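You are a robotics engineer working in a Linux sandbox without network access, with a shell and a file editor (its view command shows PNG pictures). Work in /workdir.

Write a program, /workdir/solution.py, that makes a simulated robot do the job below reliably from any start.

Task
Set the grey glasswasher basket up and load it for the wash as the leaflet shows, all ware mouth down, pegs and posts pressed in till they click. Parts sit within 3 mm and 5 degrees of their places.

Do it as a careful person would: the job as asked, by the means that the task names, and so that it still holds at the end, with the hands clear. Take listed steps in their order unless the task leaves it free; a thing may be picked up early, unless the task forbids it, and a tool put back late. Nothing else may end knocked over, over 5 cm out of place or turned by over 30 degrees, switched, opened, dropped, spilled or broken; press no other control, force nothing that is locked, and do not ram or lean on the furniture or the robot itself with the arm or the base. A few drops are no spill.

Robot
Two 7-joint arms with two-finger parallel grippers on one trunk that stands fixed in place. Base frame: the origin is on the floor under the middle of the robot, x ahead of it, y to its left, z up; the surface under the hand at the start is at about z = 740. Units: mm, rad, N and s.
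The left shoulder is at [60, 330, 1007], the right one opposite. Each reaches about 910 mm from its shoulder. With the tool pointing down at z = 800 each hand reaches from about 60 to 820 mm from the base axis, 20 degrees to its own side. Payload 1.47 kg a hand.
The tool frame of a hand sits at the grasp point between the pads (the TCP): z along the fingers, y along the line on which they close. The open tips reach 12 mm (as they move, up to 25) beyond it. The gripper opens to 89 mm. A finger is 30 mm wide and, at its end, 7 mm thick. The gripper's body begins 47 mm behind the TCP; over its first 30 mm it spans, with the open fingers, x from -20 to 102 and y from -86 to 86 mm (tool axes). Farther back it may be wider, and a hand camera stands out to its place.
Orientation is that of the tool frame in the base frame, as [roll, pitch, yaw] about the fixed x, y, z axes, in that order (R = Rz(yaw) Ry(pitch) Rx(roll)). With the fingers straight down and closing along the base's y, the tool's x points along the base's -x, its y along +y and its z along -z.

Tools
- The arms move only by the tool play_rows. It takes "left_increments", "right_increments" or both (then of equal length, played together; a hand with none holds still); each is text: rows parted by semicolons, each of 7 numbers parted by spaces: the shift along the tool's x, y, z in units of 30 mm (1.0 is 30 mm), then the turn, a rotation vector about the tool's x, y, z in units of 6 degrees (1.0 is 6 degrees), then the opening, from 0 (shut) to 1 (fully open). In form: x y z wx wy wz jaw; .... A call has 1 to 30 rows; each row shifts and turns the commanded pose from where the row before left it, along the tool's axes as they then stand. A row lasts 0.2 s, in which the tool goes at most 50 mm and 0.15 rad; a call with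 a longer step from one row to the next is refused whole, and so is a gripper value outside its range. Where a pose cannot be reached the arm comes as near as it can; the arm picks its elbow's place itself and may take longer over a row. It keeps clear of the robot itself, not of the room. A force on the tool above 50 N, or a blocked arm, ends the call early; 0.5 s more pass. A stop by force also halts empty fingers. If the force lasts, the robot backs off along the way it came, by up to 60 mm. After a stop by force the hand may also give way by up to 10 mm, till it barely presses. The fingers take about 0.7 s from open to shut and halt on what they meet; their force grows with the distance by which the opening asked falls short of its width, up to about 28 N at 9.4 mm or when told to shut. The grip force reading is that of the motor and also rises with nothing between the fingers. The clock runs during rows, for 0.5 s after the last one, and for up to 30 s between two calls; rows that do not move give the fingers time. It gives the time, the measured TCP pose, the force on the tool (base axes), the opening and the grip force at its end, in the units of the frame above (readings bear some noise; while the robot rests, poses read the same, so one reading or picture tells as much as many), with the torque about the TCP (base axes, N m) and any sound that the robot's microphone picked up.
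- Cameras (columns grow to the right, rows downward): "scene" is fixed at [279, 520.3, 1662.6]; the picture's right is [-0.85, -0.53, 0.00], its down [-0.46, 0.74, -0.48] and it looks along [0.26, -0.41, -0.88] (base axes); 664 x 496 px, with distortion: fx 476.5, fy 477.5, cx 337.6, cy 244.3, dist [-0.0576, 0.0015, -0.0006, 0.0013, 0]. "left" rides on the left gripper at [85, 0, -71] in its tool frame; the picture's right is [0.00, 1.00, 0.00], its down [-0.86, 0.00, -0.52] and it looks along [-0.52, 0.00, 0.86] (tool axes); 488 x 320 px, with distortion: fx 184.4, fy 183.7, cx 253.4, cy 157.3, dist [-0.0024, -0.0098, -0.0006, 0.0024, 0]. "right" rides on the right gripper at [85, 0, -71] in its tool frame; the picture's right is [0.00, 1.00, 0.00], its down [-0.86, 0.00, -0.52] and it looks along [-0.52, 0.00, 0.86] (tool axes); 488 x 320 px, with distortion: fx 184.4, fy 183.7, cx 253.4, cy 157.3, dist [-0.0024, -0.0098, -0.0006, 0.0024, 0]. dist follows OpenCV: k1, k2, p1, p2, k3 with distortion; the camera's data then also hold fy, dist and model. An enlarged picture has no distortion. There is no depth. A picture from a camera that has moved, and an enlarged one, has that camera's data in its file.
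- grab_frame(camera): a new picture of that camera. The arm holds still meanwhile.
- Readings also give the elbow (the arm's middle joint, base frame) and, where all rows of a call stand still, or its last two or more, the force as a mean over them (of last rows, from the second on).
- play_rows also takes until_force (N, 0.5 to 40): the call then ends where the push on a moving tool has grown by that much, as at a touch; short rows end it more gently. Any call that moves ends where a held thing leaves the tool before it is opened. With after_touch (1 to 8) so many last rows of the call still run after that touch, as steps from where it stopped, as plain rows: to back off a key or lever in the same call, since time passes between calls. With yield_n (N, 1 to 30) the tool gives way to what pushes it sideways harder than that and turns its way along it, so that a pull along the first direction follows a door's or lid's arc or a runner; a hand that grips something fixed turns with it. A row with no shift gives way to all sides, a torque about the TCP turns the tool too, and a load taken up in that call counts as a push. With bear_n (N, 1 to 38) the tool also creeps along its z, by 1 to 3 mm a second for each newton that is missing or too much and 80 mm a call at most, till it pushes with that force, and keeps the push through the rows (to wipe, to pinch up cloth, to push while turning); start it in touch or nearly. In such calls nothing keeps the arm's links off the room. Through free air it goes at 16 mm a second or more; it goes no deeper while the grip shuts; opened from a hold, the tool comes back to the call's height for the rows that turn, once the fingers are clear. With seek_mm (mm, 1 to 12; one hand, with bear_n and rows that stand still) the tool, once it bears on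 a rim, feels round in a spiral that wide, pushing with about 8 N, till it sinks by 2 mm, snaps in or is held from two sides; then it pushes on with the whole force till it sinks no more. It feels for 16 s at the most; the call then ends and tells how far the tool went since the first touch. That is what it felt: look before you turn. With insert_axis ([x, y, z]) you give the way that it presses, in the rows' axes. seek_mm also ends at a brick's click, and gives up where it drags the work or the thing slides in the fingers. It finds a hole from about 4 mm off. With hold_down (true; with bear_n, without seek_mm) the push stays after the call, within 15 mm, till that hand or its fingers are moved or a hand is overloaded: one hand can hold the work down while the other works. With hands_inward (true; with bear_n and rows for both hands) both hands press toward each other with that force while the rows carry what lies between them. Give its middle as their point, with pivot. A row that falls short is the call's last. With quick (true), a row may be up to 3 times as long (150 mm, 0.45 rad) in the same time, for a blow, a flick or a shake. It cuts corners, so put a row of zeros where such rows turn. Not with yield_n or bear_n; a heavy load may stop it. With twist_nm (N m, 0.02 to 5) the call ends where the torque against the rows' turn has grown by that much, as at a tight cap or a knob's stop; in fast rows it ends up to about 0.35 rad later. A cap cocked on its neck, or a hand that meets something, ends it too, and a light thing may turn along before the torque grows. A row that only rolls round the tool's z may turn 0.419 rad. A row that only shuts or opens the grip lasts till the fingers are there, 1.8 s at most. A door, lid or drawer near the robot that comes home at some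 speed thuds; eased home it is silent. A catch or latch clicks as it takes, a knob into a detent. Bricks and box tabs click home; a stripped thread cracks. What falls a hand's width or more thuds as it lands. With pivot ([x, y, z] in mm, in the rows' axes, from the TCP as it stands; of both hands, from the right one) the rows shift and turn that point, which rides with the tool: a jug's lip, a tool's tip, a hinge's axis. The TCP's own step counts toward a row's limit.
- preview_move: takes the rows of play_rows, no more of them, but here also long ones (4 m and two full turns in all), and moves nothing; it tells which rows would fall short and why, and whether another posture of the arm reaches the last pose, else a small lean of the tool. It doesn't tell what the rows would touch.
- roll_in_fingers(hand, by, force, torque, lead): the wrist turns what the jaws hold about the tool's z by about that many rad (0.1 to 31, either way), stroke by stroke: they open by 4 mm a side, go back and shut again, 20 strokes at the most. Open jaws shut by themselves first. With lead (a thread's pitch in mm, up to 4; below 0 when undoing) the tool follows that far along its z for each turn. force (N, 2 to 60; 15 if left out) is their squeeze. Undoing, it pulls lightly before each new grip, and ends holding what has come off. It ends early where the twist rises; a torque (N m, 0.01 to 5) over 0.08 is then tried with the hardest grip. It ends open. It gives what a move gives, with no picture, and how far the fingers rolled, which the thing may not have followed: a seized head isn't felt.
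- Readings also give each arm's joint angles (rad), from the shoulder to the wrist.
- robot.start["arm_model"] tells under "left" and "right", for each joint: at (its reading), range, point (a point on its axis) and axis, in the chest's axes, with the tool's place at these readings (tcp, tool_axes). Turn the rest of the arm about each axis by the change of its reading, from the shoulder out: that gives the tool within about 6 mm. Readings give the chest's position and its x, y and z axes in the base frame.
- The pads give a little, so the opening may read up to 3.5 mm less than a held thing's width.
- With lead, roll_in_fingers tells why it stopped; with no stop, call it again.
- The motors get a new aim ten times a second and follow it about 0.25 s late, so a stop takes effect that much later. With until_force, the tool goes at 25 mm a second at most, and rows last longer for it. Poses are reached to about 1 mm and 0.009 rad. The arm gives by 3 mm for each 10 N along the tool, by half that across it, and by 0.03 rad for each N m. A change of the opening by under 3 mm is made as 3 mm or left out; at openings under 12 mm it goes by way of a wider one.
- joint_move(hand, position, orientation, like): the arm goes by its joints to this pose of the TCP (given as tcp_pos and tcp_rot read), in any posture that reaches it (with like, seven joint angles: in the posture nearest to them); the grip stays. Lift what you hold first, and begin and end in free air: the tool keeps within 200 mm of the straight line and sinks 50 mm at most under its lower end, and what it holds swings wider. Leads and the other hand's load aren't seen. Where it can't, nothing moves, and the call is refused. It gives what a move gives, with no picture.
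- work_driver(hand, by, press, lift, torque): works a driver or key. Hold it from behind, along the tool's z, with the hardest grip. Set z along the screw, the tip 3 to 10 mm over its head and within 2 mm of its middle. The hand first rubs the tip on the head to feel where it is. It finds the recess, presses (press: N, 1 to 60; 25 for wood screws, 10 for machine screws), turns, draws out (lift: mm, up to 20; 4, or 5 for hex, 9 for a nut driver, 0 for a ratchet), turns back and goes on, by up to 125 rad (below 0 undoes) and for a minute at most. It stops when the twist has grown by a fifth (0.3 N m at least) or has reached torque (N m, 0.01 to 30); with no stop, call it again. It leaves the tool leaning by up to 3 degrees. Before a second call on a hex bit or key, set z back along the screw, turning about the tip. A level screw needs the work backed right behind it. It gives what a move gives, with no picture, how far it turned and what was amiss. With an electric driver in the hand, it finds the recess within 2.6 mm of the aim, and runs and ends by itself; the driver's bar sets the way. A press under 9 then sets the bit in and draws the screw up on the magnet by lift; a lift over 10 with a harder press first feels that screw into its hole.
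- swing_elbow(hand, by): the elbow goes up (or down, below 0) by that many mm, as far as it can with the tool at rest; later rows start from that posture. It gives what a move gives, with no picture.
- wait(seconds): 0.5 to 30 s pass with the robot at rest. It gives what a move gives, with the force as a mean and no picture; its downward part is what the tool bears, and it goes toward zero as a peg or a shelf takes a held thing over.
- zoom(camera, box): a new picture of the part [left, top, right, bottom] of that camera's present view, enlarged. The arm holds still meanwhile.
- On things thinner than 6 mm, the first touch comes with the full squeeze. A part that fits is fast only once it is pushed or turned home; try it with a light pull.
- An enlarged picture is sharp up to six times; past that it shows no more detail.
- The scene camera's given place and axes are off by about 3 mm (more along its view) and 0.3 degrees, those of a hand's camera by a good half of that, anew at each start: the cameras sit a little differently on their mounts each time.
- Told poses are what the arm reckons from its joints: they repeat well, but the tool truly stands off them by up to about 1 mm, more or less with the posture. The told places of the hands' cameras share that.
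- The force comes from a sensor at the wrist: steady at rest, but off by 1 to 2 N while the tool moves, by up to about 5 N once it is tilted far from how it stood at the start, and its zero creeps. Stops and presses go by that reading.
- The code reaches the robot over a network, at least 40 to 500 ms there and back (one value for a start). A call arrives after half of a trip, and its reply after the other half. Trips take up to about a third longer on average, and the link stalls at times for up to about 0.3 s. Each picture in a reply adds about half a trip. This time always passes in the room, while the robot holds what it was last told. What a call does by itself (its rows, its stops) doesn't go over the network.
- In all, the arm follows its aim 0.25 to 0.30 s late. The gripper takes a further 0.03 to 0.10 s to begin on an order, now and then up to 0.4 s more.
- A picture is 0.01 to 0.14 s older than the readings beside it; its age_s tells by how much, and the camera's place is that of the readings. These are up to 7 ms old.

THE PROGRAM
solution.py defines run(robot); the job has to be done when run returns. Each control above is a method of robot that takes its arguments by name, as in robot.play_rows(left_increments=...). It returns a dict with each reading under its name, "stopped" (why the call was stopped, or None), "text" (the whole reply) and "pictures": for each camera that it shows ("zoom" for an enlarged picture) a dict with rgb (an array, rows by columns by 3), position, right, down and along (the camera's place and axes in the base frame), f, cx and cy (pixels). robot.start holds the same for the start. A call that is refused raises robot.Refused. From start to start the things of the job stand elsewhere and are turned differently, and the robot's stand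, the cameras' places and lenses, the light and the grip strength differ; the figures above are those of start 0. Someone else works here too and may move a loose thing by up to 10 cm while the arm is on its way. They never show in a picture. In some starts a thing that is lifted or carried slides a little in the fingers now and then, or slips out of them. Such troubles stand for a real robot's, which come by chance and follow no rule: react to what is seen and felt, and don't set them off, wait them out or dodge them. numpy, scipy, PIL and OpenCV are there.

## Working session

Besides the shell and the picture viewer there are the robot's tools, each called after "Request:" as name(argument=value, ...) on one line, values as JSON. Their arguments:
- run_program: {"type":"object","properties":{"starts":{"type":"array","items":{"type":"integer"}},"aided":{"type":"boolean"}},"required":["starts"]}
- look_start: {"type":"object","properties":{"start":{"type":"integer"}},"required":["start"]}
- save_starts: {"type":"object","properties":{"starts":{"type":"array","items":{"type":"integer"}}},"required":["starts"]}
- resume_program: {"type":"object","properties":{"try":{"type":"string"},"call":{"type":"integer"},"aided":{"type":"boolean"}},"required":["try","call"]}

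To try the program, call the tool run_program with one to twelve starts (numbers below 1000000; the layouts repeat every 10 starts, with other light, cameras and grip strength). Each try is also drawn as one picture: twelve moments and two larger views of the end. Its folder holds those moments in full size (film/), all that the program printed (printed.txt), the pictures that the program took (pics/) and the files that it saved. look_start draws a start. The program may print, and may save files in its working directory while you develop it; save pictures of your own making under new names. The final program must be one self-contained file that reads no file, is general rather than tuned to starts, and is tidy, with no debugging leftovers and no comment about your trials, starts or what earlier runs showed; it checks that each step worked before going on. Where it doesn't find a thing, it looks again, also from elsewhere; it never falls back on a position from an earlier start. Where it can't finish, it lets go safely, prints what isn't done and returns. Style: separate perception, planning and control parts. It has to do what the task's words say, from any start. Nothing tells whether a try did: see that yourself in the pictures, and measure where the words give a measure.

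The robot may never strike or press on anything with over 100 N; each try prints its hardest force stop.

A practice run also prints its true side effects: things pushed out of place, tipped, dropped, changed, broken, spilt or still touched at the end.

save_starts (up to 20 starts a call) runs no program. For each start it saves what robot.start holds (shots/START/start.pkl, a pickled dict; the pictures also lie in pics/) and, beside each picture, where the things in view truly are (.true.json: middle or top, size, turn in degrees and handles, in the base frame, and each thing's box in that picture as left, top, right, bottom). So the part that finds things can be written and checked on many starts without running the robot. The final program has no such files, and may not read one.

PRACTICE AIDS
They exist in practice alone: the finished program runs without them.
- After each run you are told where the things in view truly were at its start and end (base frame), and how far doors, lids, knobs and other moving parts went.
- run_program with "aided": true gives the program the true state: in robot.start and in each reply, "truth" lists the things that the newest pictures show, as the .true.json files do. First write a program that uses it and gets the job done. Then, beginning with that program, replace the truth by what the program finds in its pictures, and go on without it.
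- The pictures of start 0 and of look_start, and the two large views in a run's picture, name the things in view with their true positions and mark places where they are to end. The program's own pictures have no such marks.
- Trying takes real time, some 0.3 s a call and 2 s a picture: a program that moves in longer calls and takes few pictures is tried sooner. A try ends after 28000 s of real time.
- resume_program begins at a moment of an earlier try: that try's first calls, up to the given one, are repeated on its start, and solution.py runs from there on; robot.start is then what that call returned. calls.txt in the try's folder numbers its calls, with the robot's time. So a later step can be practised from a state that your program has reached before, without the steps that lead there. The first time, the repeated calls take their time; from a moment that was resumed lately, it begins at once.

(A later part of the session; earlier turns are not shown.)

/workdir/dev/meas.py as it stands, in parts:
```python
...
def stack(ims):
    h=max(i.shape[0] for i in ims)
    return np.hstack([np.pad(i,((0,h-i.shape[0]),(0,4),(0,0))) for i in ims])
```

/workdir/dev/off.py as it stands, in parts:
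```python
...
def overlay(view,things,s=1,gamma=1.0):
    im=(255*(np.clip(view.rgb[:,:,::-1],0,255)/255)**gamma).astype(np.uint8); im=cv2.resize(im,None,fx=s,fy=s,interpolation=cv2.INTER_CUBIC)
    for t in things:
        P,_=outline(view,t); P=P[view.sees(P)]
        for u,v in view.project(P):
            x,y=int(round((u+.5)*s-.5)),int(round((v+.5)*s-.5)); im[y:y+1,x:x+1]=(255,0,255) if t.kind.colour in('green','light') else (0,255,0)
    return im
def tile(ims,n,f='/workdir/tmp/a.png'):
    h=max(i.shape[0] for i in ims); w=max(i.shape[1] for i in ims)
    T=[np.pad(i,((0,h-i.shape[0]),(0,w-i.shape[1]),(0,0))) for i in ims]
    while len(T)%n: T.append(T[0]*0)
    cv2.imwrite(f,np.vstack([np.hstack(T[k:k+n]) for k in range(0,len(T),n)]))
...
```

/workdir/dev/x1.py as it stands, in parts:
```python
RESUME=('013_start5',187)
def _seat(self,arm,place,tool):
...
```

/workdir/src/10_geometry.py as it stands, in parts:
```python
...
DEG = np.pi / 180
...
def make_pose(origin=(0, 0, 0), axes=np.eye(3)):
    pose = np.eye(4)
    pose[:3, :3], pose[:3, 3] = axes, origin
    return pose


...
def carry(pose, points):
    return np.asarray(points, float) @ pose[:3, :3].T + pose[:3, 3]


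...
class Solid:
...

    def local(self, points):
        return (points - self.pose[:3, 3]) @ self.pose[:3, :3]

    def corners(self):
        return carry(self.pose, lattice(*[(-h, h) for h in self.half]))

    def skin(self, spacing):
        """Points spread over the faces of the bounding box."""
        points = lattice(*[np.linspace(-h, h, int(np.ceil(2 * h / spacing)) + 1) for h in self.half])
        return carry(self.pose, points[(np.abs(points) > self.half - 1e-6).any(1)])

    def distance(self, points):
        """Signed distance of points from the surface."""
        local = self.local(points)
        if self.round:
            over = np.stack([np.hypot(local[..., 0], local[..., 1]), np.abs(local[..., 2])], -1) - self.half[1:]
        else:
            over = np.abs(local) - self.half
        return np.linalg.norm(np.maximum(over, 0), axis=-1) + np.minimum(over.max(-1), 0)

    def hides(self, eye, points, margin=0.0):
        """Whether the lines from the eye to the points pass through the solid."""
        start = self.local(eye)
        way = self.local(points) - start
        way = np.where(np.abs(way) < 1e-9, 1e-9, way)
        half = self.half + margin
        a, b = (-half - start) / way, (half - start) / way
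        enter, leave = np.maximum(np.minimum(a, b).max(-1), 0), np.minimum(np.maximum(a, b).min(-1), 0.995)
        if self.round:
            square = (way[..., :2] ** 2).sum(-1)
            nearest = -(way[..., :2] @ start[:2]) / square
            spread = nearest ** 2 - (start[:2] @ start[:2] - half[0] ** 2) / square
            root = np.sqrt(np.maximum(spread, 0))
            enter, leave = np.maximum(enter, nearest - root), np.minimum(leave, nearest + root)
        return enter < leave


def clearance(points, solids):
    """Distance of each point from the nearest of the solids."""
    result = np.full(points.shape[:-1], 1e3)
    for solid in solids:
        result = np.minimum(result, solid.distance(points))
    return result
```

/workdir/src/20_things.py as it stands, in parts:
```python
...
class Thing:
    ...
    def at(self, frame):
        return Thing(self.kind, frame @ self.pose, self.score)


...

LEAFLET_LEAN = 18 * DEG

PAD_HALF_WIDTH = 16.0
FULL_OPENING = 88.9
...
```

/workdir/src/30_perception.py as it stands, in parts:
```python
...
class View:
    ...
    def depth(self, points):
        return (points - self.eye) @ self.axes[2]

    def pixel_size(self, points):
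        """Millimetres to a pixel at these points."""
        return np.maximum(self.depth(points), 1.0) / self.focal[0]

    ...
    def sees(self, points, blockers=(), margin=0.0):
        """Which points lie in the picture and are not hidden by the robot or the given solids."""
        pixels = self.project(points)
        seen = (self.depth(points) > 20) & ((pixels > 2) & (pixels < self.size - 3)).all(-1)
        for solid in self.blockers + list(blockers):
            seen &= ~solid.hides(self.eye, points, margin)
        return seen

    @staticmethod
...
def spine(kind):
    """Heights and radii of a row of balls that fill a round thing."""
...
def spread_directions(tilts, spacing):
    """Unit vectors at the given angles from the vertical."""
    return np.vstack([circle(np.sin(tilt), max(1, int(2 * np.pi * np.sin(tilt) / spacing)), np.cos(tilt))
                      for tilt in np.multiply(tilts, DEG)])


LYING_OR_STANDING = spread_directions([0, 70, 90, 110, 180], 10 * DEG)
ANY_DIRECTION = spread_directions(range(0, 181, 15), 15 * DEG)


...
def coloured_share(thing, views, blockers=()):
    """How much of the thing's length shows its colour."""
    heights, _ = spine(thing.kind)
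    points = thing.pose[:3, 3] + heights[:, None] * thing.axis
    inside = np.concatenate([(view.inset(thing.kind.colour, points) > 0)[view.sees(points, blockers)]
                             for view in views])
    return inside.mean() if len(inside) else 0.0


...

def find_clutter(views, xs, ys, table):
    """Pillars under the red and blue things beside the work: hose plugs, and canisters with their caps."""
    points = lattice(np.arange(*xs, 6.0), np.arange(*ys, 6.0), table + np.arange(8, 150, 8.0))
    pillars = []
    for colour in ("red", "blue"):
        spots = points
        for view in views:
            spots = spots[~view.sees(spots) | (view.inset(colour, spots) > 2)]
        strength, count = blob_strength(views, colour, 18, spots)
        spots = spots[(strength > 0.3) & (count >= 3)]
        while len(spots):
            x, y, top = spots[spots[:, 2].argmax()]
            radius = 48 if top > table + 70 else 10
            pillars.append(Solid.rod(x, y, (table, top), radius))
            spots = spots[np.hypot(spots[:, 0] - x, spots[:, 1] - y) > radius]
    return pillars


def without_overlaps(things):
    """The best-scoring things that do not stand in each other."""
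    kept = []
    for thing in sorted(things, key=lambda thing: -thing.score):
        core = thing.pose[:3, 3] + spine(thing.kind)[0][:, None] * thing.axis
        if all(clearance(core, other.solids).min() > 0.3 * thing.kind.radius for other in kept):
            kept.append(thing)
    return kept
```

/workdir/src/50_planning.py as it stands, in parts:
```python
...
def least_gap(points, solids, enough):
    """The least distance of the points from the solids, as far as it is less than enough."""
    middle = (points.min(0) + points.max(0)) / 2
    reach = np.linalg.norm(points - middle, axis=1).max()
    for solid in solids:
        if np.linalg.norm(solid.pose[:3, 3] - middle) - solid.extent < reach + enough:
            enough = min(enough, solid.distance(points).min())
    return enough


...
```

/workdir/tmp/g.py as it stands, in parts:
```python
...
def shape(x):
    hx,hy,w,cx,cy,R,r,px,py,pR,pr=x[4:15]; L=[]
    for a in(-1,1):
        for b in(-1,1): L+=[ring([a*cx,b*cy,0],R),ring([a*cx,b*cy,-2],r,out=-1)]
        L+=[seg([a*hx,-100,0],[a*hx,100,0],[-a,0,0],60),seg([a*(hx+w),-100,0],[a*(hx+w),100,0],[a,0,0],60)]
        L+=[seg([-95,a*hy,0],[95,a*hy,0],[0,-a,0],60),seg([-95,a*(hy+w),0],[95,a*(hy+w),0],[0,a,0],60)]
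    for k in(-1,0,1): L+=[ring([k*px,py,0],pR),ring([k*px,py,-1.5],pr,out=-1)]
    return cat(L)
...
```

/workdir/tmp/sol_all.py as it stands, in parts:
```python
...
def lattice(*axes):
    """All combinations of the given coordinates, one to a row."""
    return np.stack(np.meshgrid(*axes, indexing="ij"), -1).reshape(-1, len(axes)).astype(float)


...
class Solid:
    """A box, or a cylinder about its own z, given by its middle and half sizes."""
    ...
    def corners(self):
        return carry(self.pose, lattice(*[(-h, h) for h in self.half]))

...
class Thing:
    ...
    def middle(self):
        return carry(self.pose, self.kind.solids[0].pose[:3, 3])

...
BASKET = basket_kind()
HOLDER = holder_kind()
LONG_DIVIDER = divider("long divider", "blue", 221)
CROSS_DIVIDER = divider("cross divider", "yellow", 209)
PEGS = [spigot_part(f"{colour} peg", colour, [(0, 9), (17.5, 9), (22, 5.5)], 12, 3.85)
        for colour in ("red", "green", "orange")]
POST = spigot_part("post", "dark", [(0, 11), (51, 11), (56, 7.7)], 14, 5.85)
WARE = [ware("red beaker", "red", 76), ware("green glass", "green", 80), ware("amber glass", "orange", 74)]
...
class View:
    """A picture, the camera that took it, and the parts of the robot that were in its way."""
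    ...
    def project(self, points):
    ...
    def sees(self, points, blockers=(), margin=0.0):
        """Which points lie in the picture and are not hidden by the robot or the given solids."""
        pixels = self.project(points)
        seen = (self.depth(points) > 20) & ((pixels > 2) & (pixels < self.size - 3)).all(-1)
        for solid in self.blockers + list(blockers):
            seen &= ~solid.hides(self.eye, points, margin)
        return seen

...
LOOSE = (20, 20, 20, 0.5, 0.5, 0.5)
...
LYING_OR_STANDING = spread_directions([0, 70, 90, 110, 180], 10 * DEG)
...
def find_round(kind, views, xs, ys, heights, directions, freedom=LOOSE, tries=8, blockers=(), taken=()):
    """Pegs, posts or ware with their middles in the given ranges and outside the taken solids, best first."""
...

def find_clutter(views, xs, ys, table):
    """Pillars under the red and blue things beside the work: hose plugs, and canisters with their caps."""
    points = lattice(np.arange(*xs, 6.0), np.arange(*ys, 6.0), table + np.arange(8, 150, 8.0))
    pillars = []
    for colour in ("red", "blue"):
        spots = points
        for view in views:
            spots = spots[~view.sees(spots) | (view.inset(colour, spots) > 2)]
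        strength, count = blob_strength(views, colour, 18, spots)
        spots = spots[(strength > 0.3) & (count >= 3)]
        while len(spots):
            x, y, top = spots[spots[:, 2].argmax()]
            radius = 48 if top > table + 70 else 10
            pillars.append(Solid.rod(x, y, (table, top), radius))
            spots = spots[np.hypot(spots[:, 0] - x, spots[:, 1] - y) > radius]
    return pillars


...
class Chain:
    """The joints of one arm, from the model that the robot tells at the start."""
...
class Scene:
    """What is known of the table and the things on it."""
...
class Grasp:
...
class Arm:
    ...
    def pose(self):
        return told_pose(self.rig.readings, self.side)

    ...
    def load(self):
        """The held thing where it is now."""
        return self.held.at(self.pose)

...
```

View /workdir/tmp/a.png

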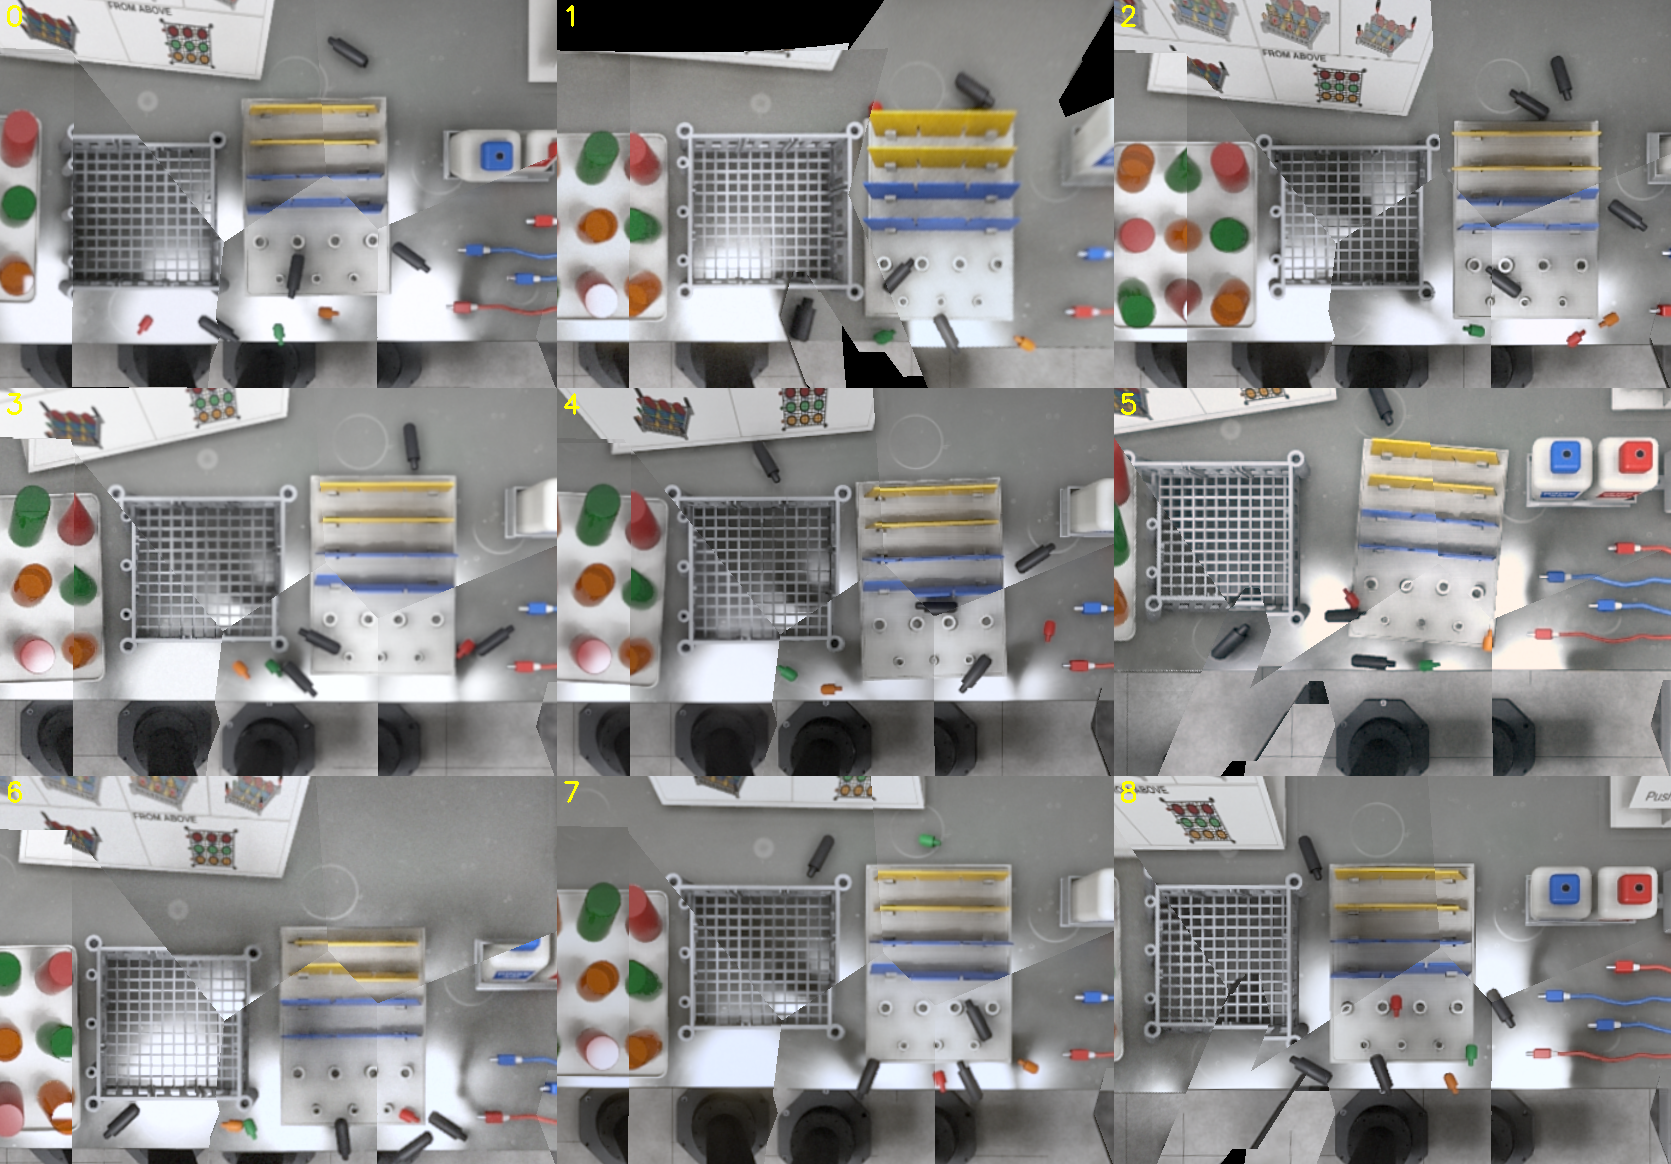

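```bash
cd /workdir && cat > dev/replay.py <<'EOF'
from off import *
KINDS={k.name:k for k in [BASKET,HOLDER,LONG_DIVIDER,CROSS_DIVIDER,POST]+PEGS+WARE}
class Run:
    def __init__(s,name):
        s.root='/workdir/runs/%s/'%name; s.start=pickle.load(open(s.root+'start.pkl','rb'))
        try: s.rec=pickle.load(open(s.root+'rec.pkl','rb'))[0]
        except Exception: s.rec=None
        s.chains={k:Chain(s.start,k) for k in('left','right')}; s.cache={}
    def view(s,n,eye=None):
        d=pickle.load(open(s.root+'v/%d.pkl'%n,'rb')); v=View.__new__(View); v.__dict__.update(d)
        v.rgb=v.rgb.astype(np.float32); v.blockers=[Solid(*b) for b in v.blockers]; v._images={}
        if eye is not None: v.eye=eye
        return v
    def un(s,x):
        if isinstance(x,list): return [s.un(y) for y in x]
        if isinstance(x,tuple):
            t=x[0]
            if t=='T': return Thing(KINDS[x[1]],x[2],x[3])
            if t=='S': return Solid(*x[1:])
            if t=='V': return s.view(x[1],x[2])
            if t=='K': return KINDS.get(x[1])
            if t=='G': return Grasp(*x[1:])
            if t=='C': return s.chains[x[1]]
            if t=='P': return x
            if t=='Sc':
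                sc=Scene(); sc.basket,sc.holder,sc.fixtures,sc.loose=map(s.un,x[1:5])
                for p,t in zip(sc.places,x[5]): p.thing=s.un(t)
                return sc
        return x
    def args(s,k):
        name,a,kw,r=s.rec[k]; a=s.un(a); sc=next((x for x in a if isinstance(x,Scene)),None)
        for i,x in enumerate(a):
            if isinstance(x,tuple) and x[0]=='P': a[i]=next(p for p in sc.places if p.name==x[1])
            if sc and isinstance(x,Thing):
                a[i]=next((t for t in sc.loose if np.allclose(t.pose,x.pose)),x)
        return a,{q:s.un(w) for q,w in kw.items()},s.un(r)
    def call(s,k):
        a,kw,r=s.args(k); return getattr(sol_all,s.rec[k][0])(*a,**kw)
    def states(s): return pickle.load(open(s.root+'states.pkl','rb'))
EOF
grep -h "plan_pick.*peg\|find_clutter" runs/013_start{3,4}/printed.txt | cut -c1-170 | head -24
cat > tmp/t5.py <<'EOF'
import sys; sys.path.insert(0,'dev')
from replay import *
for name in ('013_start3','013_start4','013_start5','013_start9'):
    R=Run(name); k=next(i for i,r in enumerate(R.rec) if r[0]=='find_clutter')
    print(name,[(s.pose[:2,3].round().tolist(),round(s.top),s.half[0]) for s in R.args(k)[2]].__repr__().replace('np.float64','').replace('.0',''))
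EOF
python tmp/t5.py
```

```text
[   44 #29]    find_clutter r12 [v6 v8 v10 v12 v14 v16] [-679.39 -459.39] -> [. . . . . . . . .]  (4s)
[  364 #187]   plan_pick r98 red peg -> [6.64 <G p[ 0.  22.  20.7] z[-0.   -0.97 -0.26] w18.0/31.0 c0.00>]  (39s)
[  364 #187]   plan_pick r99 red peg -> [9.08 <G p[ 0.  21.6 -9.5] z[-0.   -0.5   0.87] w18.0/24.0 c1.15>]  (4s)
[  414 #198]   plan_pick r106 red peg -> [8.53 <G p[ 3.8 21.3 -7.5] z[-0.17 -0.98  0.  ] w18.0/31.0 c0.65>]  (5s)
[  414 #198]   plan_pick r107 red peg -> [10.31 <G p[ 7.4 20.3 -9.5] z[-0.17 -0.47  0.87] w18.0/24.0 c1.15>]  
[  455 #213]   plan_pick r117 red peg -> [1.71 <G p[ 16.3   9.4 -18. ] z[-0.87 -0.5   0.  ] w7.7/20.7 c0.15>]  (4s)
[  455 #213]   plan_pick r118 red peg -> [inf None]  
[   48 #30]    find_clutter r12 [v6 v8 v10 v12 v14 v16] [-679.21 -459.21] -> [. . . . . . . . .]  (2s)
[  361 #169]   plan_pick r88 red peg -> [inf None]  (7s)
[  361 #169]   plan_pick r89 red peg -> [inf None]  
[  381 #173]   plan_pick r94 red peg -> [inf None]  (3s)
[  381 #173]   plan_pick r95 red peg -> [inf None]  
[  401 #177]   plan_pick r100 red peg -> [inf None]  (4s)
[  401 #177]   plan_pick r101 red peg -> [inf None]  
[  436 #185]   plan_pick r110 red peg -> [inf None]  (4s)
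[  436 #185]   plan_pick r111 red peg -> [inf None]  
[  457 #189]   plan_pick r116 red peg -> [inf None]  (6s)
[  457 #189]   plan_pick r117 red peg -> [inf None]  
[  480 #193]   plan_pick r122 red peg -> [inf None]  (3s)
[  480 #193]   plan_pick r123 red peg -> [inf None]  
[  496 #197]   plan_pick r128 red peg -> [inf None]  (3s)
[  496 #197]   plan_pick r129 red peg -> [inf None]  
[  514 #201]   plan_pick r134 red peg -> [inf None]  (4s)
[  514 #201]   plan_pick r135 red peg -> [inf None]  
013_start3 [([461, -499], 764, (10)), ([461, -517], 756, (10)), ([449, -511], 748, (10)), ([551, -517], 772, (10)), ([683, -547], 772, (10)), ([545, -529], 764, (10)), ([689, -559], 764, (10)), ([701, -559], 764, (10)), ([545, -541], 748, (10))]
013_start4 [([509, -463], 756, (10)), ([521, -463], 756, (10)), ([677, -547], 780, (10)), ([689, -547], 780, (10)), ([551, -517], 772, (10)), ([551, -529], 764, (10)), ([689, -559], 764, (10)), ([701, -559], 764, (10)), ([545, -541], 748, (10))]
013_start5 [([511, -367], 748, (10)), ([511, -355], 748, (10)), ([727, -391], 780, (10)), ([733, -403], 772, (10)), ([595, -379], 764, (10)), ([595, -367], 764, (10)), ([745, -415], 756, (10)), ([745, -403], 756, (10)), ([595, -391], 748, (10))]
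013_start9 [([410, -512], 764, (10)), ([398, -518], 748, (10)), ([446, -596], 756, (10)), ([494, -518], 756, (10)), ([446, -608], 748, (10)), ([494, -530], 748, (10))]
```

```bash
cd /workdir && cat > tmp/t6.py <<'EOF'
import sys; sys.path.insert(0,'dev')
from replay import *
ims=[]
for name in ('013_start4','013_start5'):
    R=Run(name); k=next(i for i,r in enumerate(R.rec) if r[0]=='find_clutter')
    a,kw,r=R.args(k); V=a[0]
    for v in V[2:5]:
        print(v.eye.round(),v.axes[2].round(2)); ims.append(overlay(v,[],1,0.8))
tile(ims,3)
EOF
python tmp/t6.py; python - <<'EOF'
import json,glob
S={}
for f in sorted(glob.glob('/workdir/shots/*/pics/*.true.json')):
    d=json.load(open(f)); d=d if isinstance(d,list) else d.get('things',d)
    for t in d: S.setdefault(t['name'],t)
for k,t in S.items(): print(str(t)[:230])
EOF
```

```text
[ 475. -401. 1080.] [-0.09 -0.06 -0.99]
[ 735. -400. 1080.] [-0.09 -0.06 -0.99]
[ 775. -179. 1081.] [-0.09 -0.06 -0.99]
[ 526. -249. 1082.] [-0.11 -0.   -0.99]
[ 786. -249. 1082.] [-0.11 -0.   -0.99]
[ 826. -116. 1070.] [-0.11  0.25 -0.96]
{'name': 'long divider', 'centre': [585.0, -283.0, 771.0], 'size': [221.0, 3.0, 46.0], 'yaw': -90.0, 'tilt': 0, 'foot_top_z': [748.0, 794.0], 'box': [16, 158, 108, 170]}
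{'name': 'cross divider', 'centre': [685.0, -283.0, 771.0], 'size': [209.0, 3.0, 46.0], 'yaw': -90.0, 'tilt': 0, 'foot_top_z': [748.0, 794.0], 'box': [39, 187, 121, 200]}
{'name': 'amber water glass', 'centre': [577.0, 284.0, 781.0], 'size': [58.0, 58.0, 74.0], 'yaw': 92.0, 'tilt': 180, 'foot_top_z': [744.0, 818.0], 'box': [270, 147, 295, 181]}
{'name': 'green water glass', 'centre': [476.0, 360.0, 784.0], 'size': [58.0, 58.0, 80.0], 'yaw': 92.0, 'tilt': 180, 'foot_top_z': [744.0, 824.0], 'box': [304, 107, 341, 144]}
{'name': 'red coffee beaker', 'centre': [479.0, 280.0, 782.0], 'size': [58.0, 58.0, 76.0], 'yaw': 92.0, 'tilt': 180, 'foot_top_z': [744.0, 820.0], 'box': [270, 109, 299, 144]}
{'name': 'stacking post', 'centre': [496.0, -180.0, 759.0], 'size': [22.0, 22.0, 70.0], 'yaw': -25.0, 'tilt': 90, 'foot_top_z': [746.0, 772.0], 'box': [70, 121, 103, 138]}
```

View /workdir/tmp/a.png

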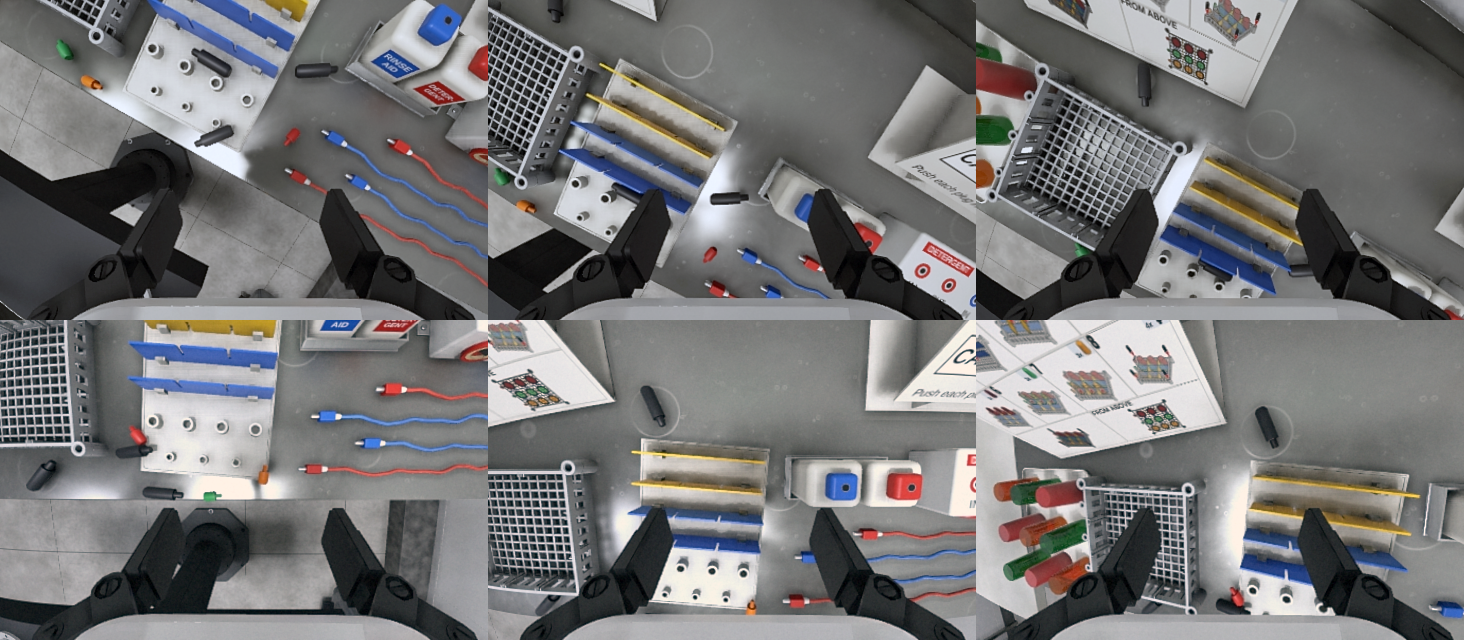

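```bash
cd /workdir && cat > tmp/t6.py <<'EOF'
import sys; sys.path.insert(0,'dev')
from replay import *
def find_cap(views,xs,ys,table):
    spots = lattice(np.arange(*xs, 4.0), np.arange(*ys, 4.0), table + np.arange(70, 180, 5.0))
    seen=np.array([view.sees(spots) for view in views])
    inset=np.where(seen,[view.inset("blue",spots) for view in views],np.inf).min(0)
    inset[seen.sum(0)<2]=0
    k=inset.argmax(); return spots[k],inset[k],seen[:,k].sum()
ims=[]
for name in ('012_start7','013_start3','013_start4','013_start5','013_start9'):
    R=Run(name); k=next((i for i,r in enumerate(R.rec) if r[0]=='find_clutter'),None)
    if k is None: continue
    a,kw,r=R.args(k); V=a[0]; t0=time.time()
    c,i,n=find_cap(*a); print(name,c,i,n,a[1],a[2],round(time.time()-t0,1))
    box=Solid.box((c[0]-40,c[0]+40),(c[1]-130,c[1]+50),(740,c[2]))
    if name[-1] in '45':
      for v in V[2:4]:
        im=overlay(v,[],1,0.8)
        C=box.corners(); P=v.project(C).astype(int)
        for a_ in range(8):
            for b_ in (1,2,4):
                if a_&b_: cv2.line(im,tuple(P[a_].tolist()),tuple(P[a_^b_].tolist()),(0,255,0),1)
        ims.append(im[:,200:])
tile(ims,4)
EOF
python tmp/t6.py
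```

```text
Traceback (most recent call last):
  File "/workdir/tmp/t6.py", line 11, in <module>
    R=Run(name); k=next((i for i,r in enumerate(R.rec) if r[0]=='find_clutter'),None)
  File "/workdir/dev/replay.py", line 5, in __init__
    s.root='/workdir/runs/%s/'%name; s.start=pickle.load(open(s.root+'start.pkl','rb'))
                                                         ~~~~^^^^^^^^^^^^^^^^^^^^^^^^^
FileNotFoundError: [Errno 2] No such file or directory: '/workdir/runs/012_start7/start.pkl'
```

View /workdir/tmp/a.png

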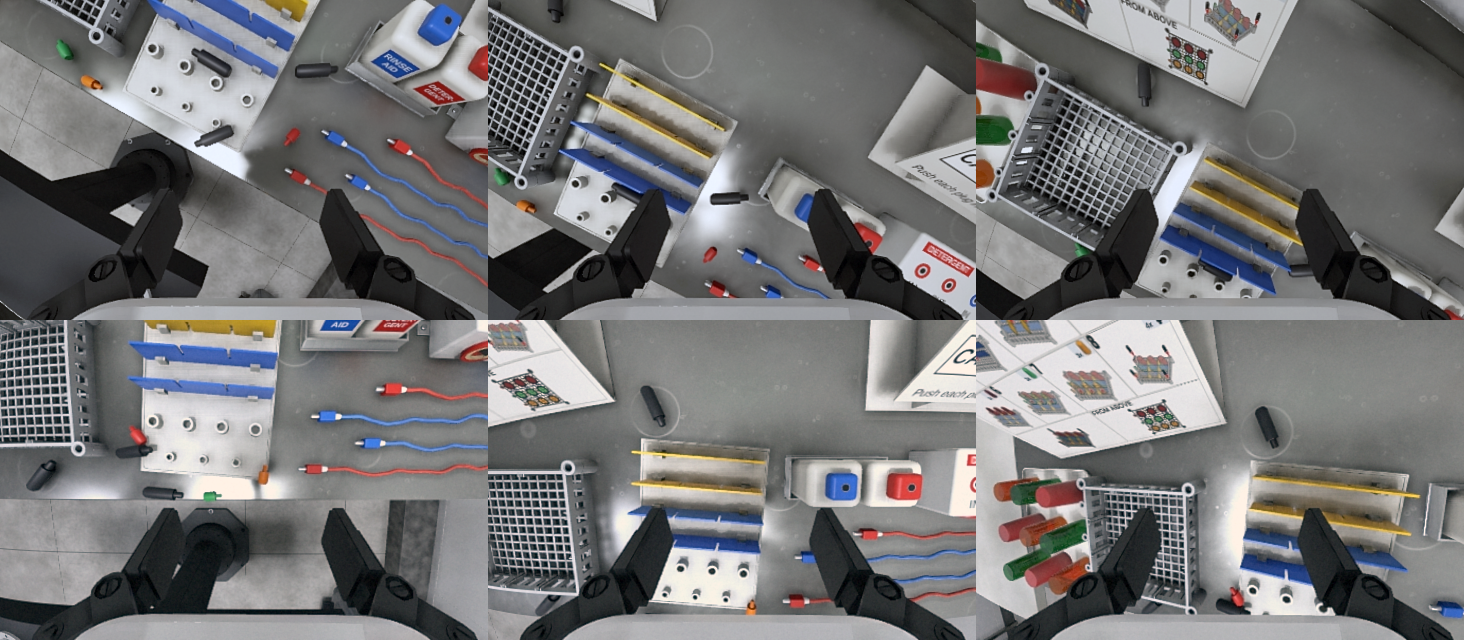

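```bash
cd /workdir && sed -i "s/'012_start7',//" tmp/t6.py && python tmp/t6.py
```

```text
013_start3 [ 693.   -519.39  850.3 ] 10.398552815222791 2 [365. 905.] [-679.39 -459.39] 3.4
013_start4 [ 696.83 -519.21  845.17] 9.537173048120426 2 [364.83 904.83] [-679.21 -459.21] 3.4
013_start5 [ 667.35 -333.2   869.85] 5.36121905228014 2 [415.35 955.35] [-529.2 -309.2] 3.3
013_start9 [ 565.96 -479.55  864.94] 3.6264979121887486 2 [313.96 853.96] [-679.55 -459.55] 3.3
```

```bash
cd /workdir && sed -i "s/table + np.arange(70, 180, 5.0)/[table+108]/; s/seen.sum(0)<2/seen.sum(0)<1/; s/4\.0/3.0/g" tmp/t6.py && python tmp/t6.py
```

```text
013_start3 [ 707.   -526.39  848.3 ] 17.282838293138116 1 [365. 905.] [-679.39 -459.39] 0.3
013_start4 [ 697.83 -526.21  848.17] 15.303208521419121 1 [364.83 904.83] [-679.21 -459.21] 0.3
013_start5 [ 748.35 -379.2   847.85] 16.991556050246935 1 [415.35 955.35] [-529.2 -309.2] 0.3
013_start9 [ 652.96 -520.55  847.94] 12.580965550417744 1 [313.96 853.96] [-679.55 -459.55] 0.3
```

View /workdir/tmp/a.png

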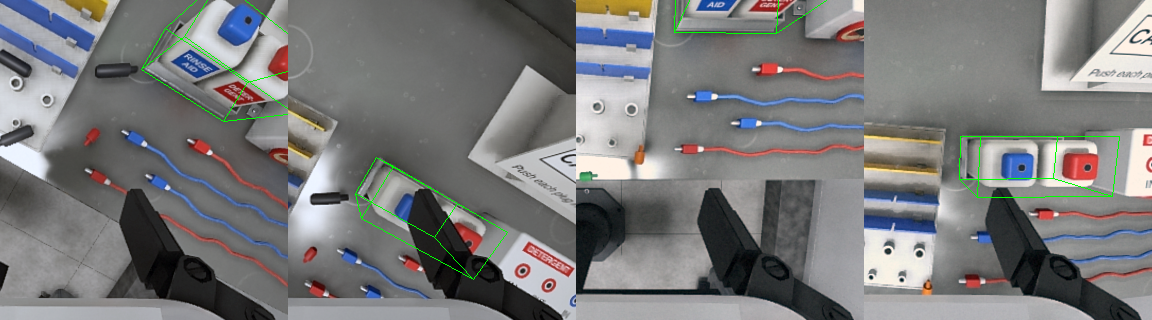

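```bash
cd /workdir && cat > tmp/t7.py <<'EOF'
import sys; sys.path.insert(0,'dev')
from replay import *
import cProfile,pstats
ims=[]
pr=cProfile.Profile()
for name in ('013_start3','013_start4','013_start5','013_start9'):
    R=Run(name); k=next(i for i,r in enumerate(R.rec) if r[0]=='find_round')
    a,kw,r=R.args(k); V=a[1]; xs,ys=a[2],a[3]-(0,90)
    T=[]
    for kind in PEGS+[POST]:
        t0=time.time(); tb=a[4][0]-9
        H=tb+np.r_[kind.radius+np.array([0,7,15]),[50]*(kind is POST)]
        pr.enable(); F=find_round(kind,V,xs,ys,H,LYING_OR_STANDING,LOOSE,15 if kind is POST else 5,a[8],a[9]); pr.disable()
        print(name,kind.name,'%.0fs'%(time.time()-t0),[(*t.middle.round().astype(int).tolist(),round(float(t.score),2)) for t in F])
pstats.Stats(pr).sort_stats('cumtime').print_stats(14)
EOF
python tmp/t7.py 2>&1 | cut -c1-260 | grep -v "^$"
```

```text
013_start3 red peg 16s [(456, -502, 762, 0.84), (487, -418, 749, 0.82)]
013_start3 green peg 4s [(456, -104, 749, 0.77)]
013_start3 orange peg 4s [(453, -54, 749, 0.91)]
013_start3 post 62s [(811, -327, 751, 0.94), (493, -456, 751, 0.94), (494, -185, 758, 0.83), (440, -145, 752, 0.77), (492, 115, 759, 0.68), (723, 110, 748, 0.62), (721, -90, 757, 0.57), (721, 85, 774, 0.54), (347, -332, 780, 0.53), (505, -109, 766, 0.43), (818
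013_start4 red peg 16s [(518, -460, 751, 0.99), (457, -503, 757, 0.89)]
013_start4 green peg 5s [(442, -44, 749, 0.88)]
013_start4 orange peg 10s [(418, -105, 750, 0.97)]
013_start4 post 67s [(554, -285, 760, 0.93), (450, -346, 758, 0.93), (786, -4, 752, 0.86), (493, 115, 762, 0.76), (633, -441, 752, 0.65), (532, -117, 747, 0.64), (721, 117, 750, 0.63), (724, -87, 772, 0.54)]
013_start5 red peg 17s [(564, -53, 755, 0.93), (507, -361, 753, 0.77)]
013_start5 green peg 4s [(455, -170, 747, 0.91)]
013_start5 orange peg 11s [(493, -268, 759, 0.9)]
013_start5 post 66s [(881, -96, 750, 0.99), (539, -35, 754, 0.98), (490, 148, 748, 0.96), (461, -79, 750, 0.89), (558, 248, 760, 0.6), (722, 34, 743, 0.57), (757, 41, 764, 0.48)]
013_start9 red peg 12s [(729, -132, 748, 1.0), (405, -511, 753, 0.84)]
013_start9 green peg 4s [(361, -266, 747, 0.92)]
013_start9 orange peg 15s [(427, -453, 750, 0.99)]
013_start9 post 61s [(508, -328, 792, 1.0), (709, -68, 750, 0.97), (394, -22, 749, 0.9), (383, 75, 760, 0.68), (670, 112, 753, 0.62), (446, 103, 736, 0.61), (462, -109, 767, 0.53), (670, -107, 752, 0.51), (479, -128, 793, 0.49)]
         18772674 function calls (18772419 primitive calls) in 373.469 seconds
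   Ordered by: cumulative time
   List reduced from 250 to 14 due to restriction <14>
   ncalls  tottime  percall  cumtime  percall filename:lineno(function)
       16    0.228    0.014  373.468   23.342 /workdir/tmp/sol_all.py:786(find_round)
    16392    2.406    0.000  346.585    0.021 /workdir/tmp/sol_all.py:408(sees)
   999912   88.533    0.000  340.112    0.000 /workdir/tmp/sol_all.py:143(hides)
      112    0.209    0.002  301.541    2.692 /workdir/tmp/sol_all.py:753(misfit)
  2525241  220.582    0.000  220.582    0.000 {method 'reduce' of 'numpy.ufunc' objects}
  1003500    0.468    0.000  105.647    0.000 {method 'max' of 'numpy.ndarray' objects}
  1000604    0.451    0.000  104.751    0.000 {method 'min' of 'numpy.ndarray' objects}
      372    0.652    0.002   50.722    0.136 /workdir/tmp/sol_all.py:586(fit)
    13392    1.178    0.000   47.933    0.004 /workdir/tmp/sol_all.py:539(find_edges)
  2001008   32.014    0.000   32.014    0.000 /workdir/tmp/sol_all.py:123(local)
       16    0.035    0.002   13.114    0.820 /workdir/tmp/sol_all.py:772(blob_strength)
   344135    0.164    0.000   10.411    0.000 {method 'sum' of 'numpy.ndarray' objects}
```

```bash
cd /workdir && python - <<'EOF'
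import re
def sub(path,old,new):
    s=open(path).read(); assert s.count(old)==1,(path,old,s.count(old)); open(path,'w').write(s.replace(old,new))
g='src/10_geometry.py'
s=open(g).read()
a=s.index('    def local(self, points):'); b=s.index('def clearance(')
s=s[:a]+'''    def local(self, points):
        """The points in the solid's own frame, one to a column."""
        return self.pose[:3, :3].T @ (np.reshape(points, (-1, 3)) - self.pose[:3, 3]).T

    def corners(self):
        return carry(self.pose, lattice(*[(-h, h) for h in self.half]))

    def skin(self, spacing):
        """Points spread over the faces of the bounding box."""
        points = lattice(*[np.linspace(-h, h, int(np.ceil(2 * h / spacing)) + 1) for h in self.half])
        return carry(self.pose, points[(np.abs(points) > self.half - 1e-6).any(1)])

    def distance(self, points):
        """Signed distance of points from the surface."""
        local = np.abs(self.local(points))
        if self.round:
            local = np.stack([np.sqrt(local[0] ** 2 + local[1] ** 2), local[2]])
        over = local - self.half[-len(local):, None]
        signed = np.sqrt((np.maximum(over, 0) ** 2).sum(0)) + np.minimum(over.max(0), 0)
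        return signed.reshape(np.shape(points)[:-1])

    def hides(self, eye, points, margin=0.0):
        """Whether the lines from the eye to the points pass through the solid."""
        start = self.local(eye)
        way = self.local(points) - start + 1e-9
        half = self.half[:, None] + margin
        a, b = (-half - start) / way, (half - start) / way
        enter, leave = np.maximum(np.minimum(a, b).max(0), 0), np.minimum(np.maximum(a, b).min(0), 0.995)
        if self.round:
            square = (way[:2] ** 2).sum(0)
            nearest = -(way[:2] * start[:2]).sum(0) / square
            root = np.sqrt(np.maximum(nearest ** 2 - ((start[:2] ** 2).sum() - half[0] ** 2) / square, 0))
            enter, leave = np.maximum(enter, nearest - root), np.minimum(leave, nearest + root)
        return (enter < leave).reshape(np.shape(points)[:-1])


def bounding_ball(points):
    columns = np.ascontiguousarray(np.reshape(points, (-1, 3)).T)
    middle = (columns.min(1) + columns.max(1)) / 2
    return middle, np.sqrt(((columns - middle[:, None]) ** 2).sum(0).max())


def near_line(solids, start, end, distance):
    """The solids that may come within the distance of a straight line."""
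    if not solids:
        return []
    offsets = np.array([solid.pose[:3, 3] for solid in solids]) - start
    way = end - start
    shares = np.clip(offsets @ way / (way @ way + 1e-9), 0, 1)
    gaps = np.linalg.norm(offsets - shares[:, None] * way, axis=1)
    return [solid for solid, gap in zip(solids, gaps) if gap < solid.extent + distance]


'''+s[b:]
open(g,'w').write(s)
p='src/30_perception.py'
sub(p,'''        seen = (self.depth(points) > 20) & ((pixels > 2) & (pixels < self.size - 3)).all(-1)
        for solid in self.blockers + list(blockers):
            seen &= ~solid.hides(self.eye, points, margin)
        return seen
''','''        inside = (pixels > 2) & (pixels < self.size - 3)
        seen = (self.depth(points) > 20) & inside[..., 0] & inside[..., 1]
        if seen.any():
            points = points[seen]
            screens = near_line(self.blockers + list(blockers), self.eye, *bounding_ball(points))
            if screens:
                seen[seen] = ~np.any([solid.hides(self.eye, points, margin) for solid in screens], 0)
        return seen
''')
sub(p,'''    """How much of the thing's length shows its colour."""
    heights, _ = spine(thing.kind)
    points = thing.pose[:3, 3] + heights[:, None] * thing.axis
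    inside = np.concatenate([(view.inset(thing.kind.colour, points) > 0)[view.sees(points, blockers)]
                             for view in views])
    return inside.mean() if len(inside) else 0.0
''','''    """How much of the thing's length shows its colour; the stem, which look-alikes lack, counts most."""
    heights, _ = spine(thing.kind)
    points = thing.pose[:3, 3] + heights[:, None] * thing.axis
    weights = np.array([view.sees(points, blockers) for view in views]) * np.where(heights < 0, 2, 1)
    inside = np.array([view.inset(thing.kind.colour, points) > -0.5 * view.pixel_size(points) for view in views])
    return (weights * inside).sum() / max(weights.sum(), 1)
''')
sub(p,"ANY_DIRECTION = spread_directions(range(0, 181, 15), 15 * DEG)\n","")
s=open(p).read()
a=s.index('def find_clutter('); b=s.index('def without_overlaps(')
s=s[:a]+'''def find_canisters(views, xs, ys, table):
    """The space taken by the canisters beside the work and by what stands behind them, from the blue cap."""
    spots = lattice(np.arange(*xs, 3.0), np.arange(*ys, 3.0), [table + CANISTER_HEIGHT])
    insets = np.array([np.where(view.sees(spots), view.inset("blue", spots), np.inf) for view in views]).min(0)
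    insets[np.isinf(insets)] = 0
    if insets.max() < 9:
        return []
    cap = make_pose(spots[insets.argmax()] - Z * CANISTER_HEIGHT)
    return [Solid.box((-42, 42), (-400, 48), (0, CANISTER_HEIGHT)).at(cap),
            Solid.box((115, 400), (-400, 0), (0, 300)).at(cap)]


'''+s[b:]
open(p,'w').write(s)
sub('src/20_things.py','LEAFLET_LEAN = 18 * DEG\n','LEAFLET_LEAN = 18 * DEG\nCANISTER_HEIGHT = 108.0\n')
sub('src/50_planning.py','''    middle = (points.min(0) + points.max(0)) / 2
    reach = np.linalg.norm(points - middle, axis=1).max()
    for solid in solids:
        if np.linalg.norm(solid.pose[:3, 3] - middle) - solid.extent < reach + enough:
            enough = min(enough, solid.distance(points).min())
    return enough
''','''    middle, radius = bounding_ball(points)
    for solid in near_line(solids, middle, middle, radius + enough):
        enough = min(enough, solid.distance(points).min())
    return enough
''')
EOF
python tmp/t7.py 2>&1 | cut -c1-200 | grep -v "^$"
```

```text
013_start3 red peg 2s [(456, -502, 762, 0.84), (487, -418, 749, 0.82)]
013_start3 green peg 1s [(456, -104, 749, 0.74)]
013_start3 orange peg 1s [(453, -54, 749, 0.92)]
013_start3 post 7s [(811, -327, 751, 0.94), (493, -456, 751, 0.94), (494, -185, 758, 0.83), (440, -145, 752, 0.77), (492, 111, 761, 0.71), (723, 110, 748, 0.62), (721, 85, 774, 0.58), (721, -90, 757, 
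013_start4 red peg 2s [(518, -460, 751, 0.99), (457, -503, 757, 0.89)]
013_start4 green peg 1s [(442, -44, 749, 0.87)]
013_start4 orange peg 1s [(418, -105, 750, 0.97)]
013_start4 post 7s [(554, -285, 760, 0.93), (450, -346, 758, 0.93), (786, -4, 752, 0.86), (493, 115, 762, 0.76), (628, -435, 752, 0.66), (532, -117, 747, 0.64), (721, 117, 750, 0.63), (724, -87, 772, 
013_start5 red peg 2s [(564, -53, 755, 0.93), (507, -361, 753, 0.77)]
013_start5 green peg 0s [(455, -170, 747, 0.89)]
013_start5 orange peg 1s [(493, -268, 759, 0.9)]
013_start5 post 6s [(881, -96, 750, 0.99), (539, -35, 754, 0.98), (490, 148, 748, 0.96), (461, -79, 750, 0.93), (558, 248, 760, 0.6), (722, 34, 743, 0.57), (770, 48, 749, 0.51)]
013_start9 red peg 1s [(729, -132, 748, 1.0), (405, -511, 753, 0.84)]
013_start9 green peg 1s [(361, -266, 747, 0.92)]
013_start9 orange peg 1s [(427, -453, 750, 0.99)]
013_start9 post 7s [(508, -328, 792, 1.0), (709, -68, 750, 0.97), (394, -22, 749, 0.95), (383, 75, 760, 0.68), (667, 86, 755, 0.63), (446, 103, 736, 0.61), (462, -109, 767, 0.53), (670, -107, 752, 0.5
         10408897 function calls (10408642 primitive calls) in 39.177 seconds
   Ordered by: cumulative time
   List reduced from 258 to 14 due to restriction <14>
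   ncalls  tottime  percall  cumtime  percall filename:lineno(function)
       16    0.217    0.014   39.177    2.449 /workdir/tmp/sol_all.py:806(find_round)
      372    0.593    0.002   20.727    0.056 /workdir/tmp/sol_all.py:607(fit)
    13392    1.068    0.000   18.069    0.001 /workdir/tmp/sol_all.py:560(find_edges)
    16392    1.155    0.000   14.241    0.001 /workdir/tmp/sol_all.py:425(sees)
      112    0.214    0.002   12.946    0.116 /workdir/tmp/sol_all.py:773(misfit)
   106465    8.921    0.000   10.278    0.000 /workdir/tmp/sol_all.py:413(project)
    13392    1.641    0.000    9.227    0.001 /workdir/tmp/sol_all.py:516(outline)
    81084    4.229    0.000    8.154    0.000 /workdir/tmp/sol_all.py:144(hides)
     3000    0.117    0.000    7.121    0.002 /workdir/tmp/sol_all.py:497(inset)
    36662    0.045    0.000    4.106    0.000 /workdir/tmp/sol_all.py:437(sample)
    36662    3.271    0.000    3.271    0.000 {built-in method scipy.ndimage._nd_image.geometric_transform}
   163350    2.701    0.000    2.981    0.000 /workdir/tmp/sol_all.py:123(local)
      372    0.021    0.000    2.981    0.008 /workdir/tmp/sol_all.py:643(support)
```

```bash
cd /workdir && cat > tmp/t8.py <<'EOF'
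import sys; sys.path.insert(0,'dev')
from replay import *
ims=[]; seen=[]
for name in ('013_start3','013_start4','013_start5','013_start9'):
    R=Run(name); groups={}
    for k,r in enumerate(R.rec):
        if r[0]=='find_round' and len(r[1][1])==2: groups.setdefault(r[1][1][0][1],[]).append(k)
    for n,ks in groups.items():
        a,kw,r=R.args(ks[0]); c=np.array([np.mean(a[2]),np.mean(a[3])])
        if any(nm==name and np.linalg.norm(c-d)<8 for nm,d in seen): continue
        seen.append((name,c)); V=a[1]; T=[]
        for k in ks:
            a,kw,r=R.args(k); a[1]=V; T+=find_round(*a,**kw)
        print(name,n,c.round(),[(t.kind.name[:3],*t.middle.round().astype(int).tolist(),round(float(t.score),2)) for t in T])
        if name[-1] in '349' : ims+=[cv2.resize(overlay(v,[t for t in T if t.score>0.55],1,0.8),None,fx=1,fy=1)[:, 60:-60] for v in V]
print(len(ims),ims[0].shape); tile(ims[:16],4)
EOF
python tmp/t8.py
```

```text
013_start3 68 [ 456. -502.] [('red', 456, -504, 750, 0.52), ('pos', 491, -460, 762, 0.68)]
013_start3 70 [ 487. -418.] [('red', 487, -419, 750, 0.99), ('pos', 498, -469, 749, 0.62)]
013_start3 76 [ 715. -309.] [('red', 715, -309, 756, 0.99), ('pos', 772, -337, 763, 0.65)]
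013_start4 64 [ 518. -460.] [('red', 516, -461, 749, 0.99), ('red', 464, -504, 754, 0.8)]
013_start4 66 [ 464. -501.] [('red', 515, -462, 752, 0.86), ('red', 455, -502, 748, 0.52)]
013_start4 68 [ 509. -458.] [('red', 516, -461, 750, 1.0), ('red', 460, -494, 764, 0.67)]
013_start4 78 [ 482. -512.] [('red', 516, -461, 750, 0.87), ('red', 456, -513, 744, 0.52)]
013_start4 84 [ 456. -512.] [('red', 455, -511, 748, 0.6)]
013_start5 62 [564. -53.] [('red', 563, -53, 757, 0.99), ('pos', 537, -35, 755, 0.94)]
013_start5 75 [651. 339.] [('ora', 644, 401, 747, 0.47), ('ora', 655, 394, 767, 0.46), ('pos', 702, 281, 789, 0.48), ('pos', 589, 278, 774, 0.47)]
013_start5 83 [ 455. -170.] [('gre', 455, -170, 749, 0.97), ('pos', 458, -95, 748, 0.59), ('pos', 384, -161, 759, 0.5)]
013_start9 79 [ 729. -132.] [('red', 728, -132, 749, 0.99), ('pos', 708, -68, 751, 0.73), ('pos', 652, -90, 755, 0.48)]
18 (321, 368, 3)
```

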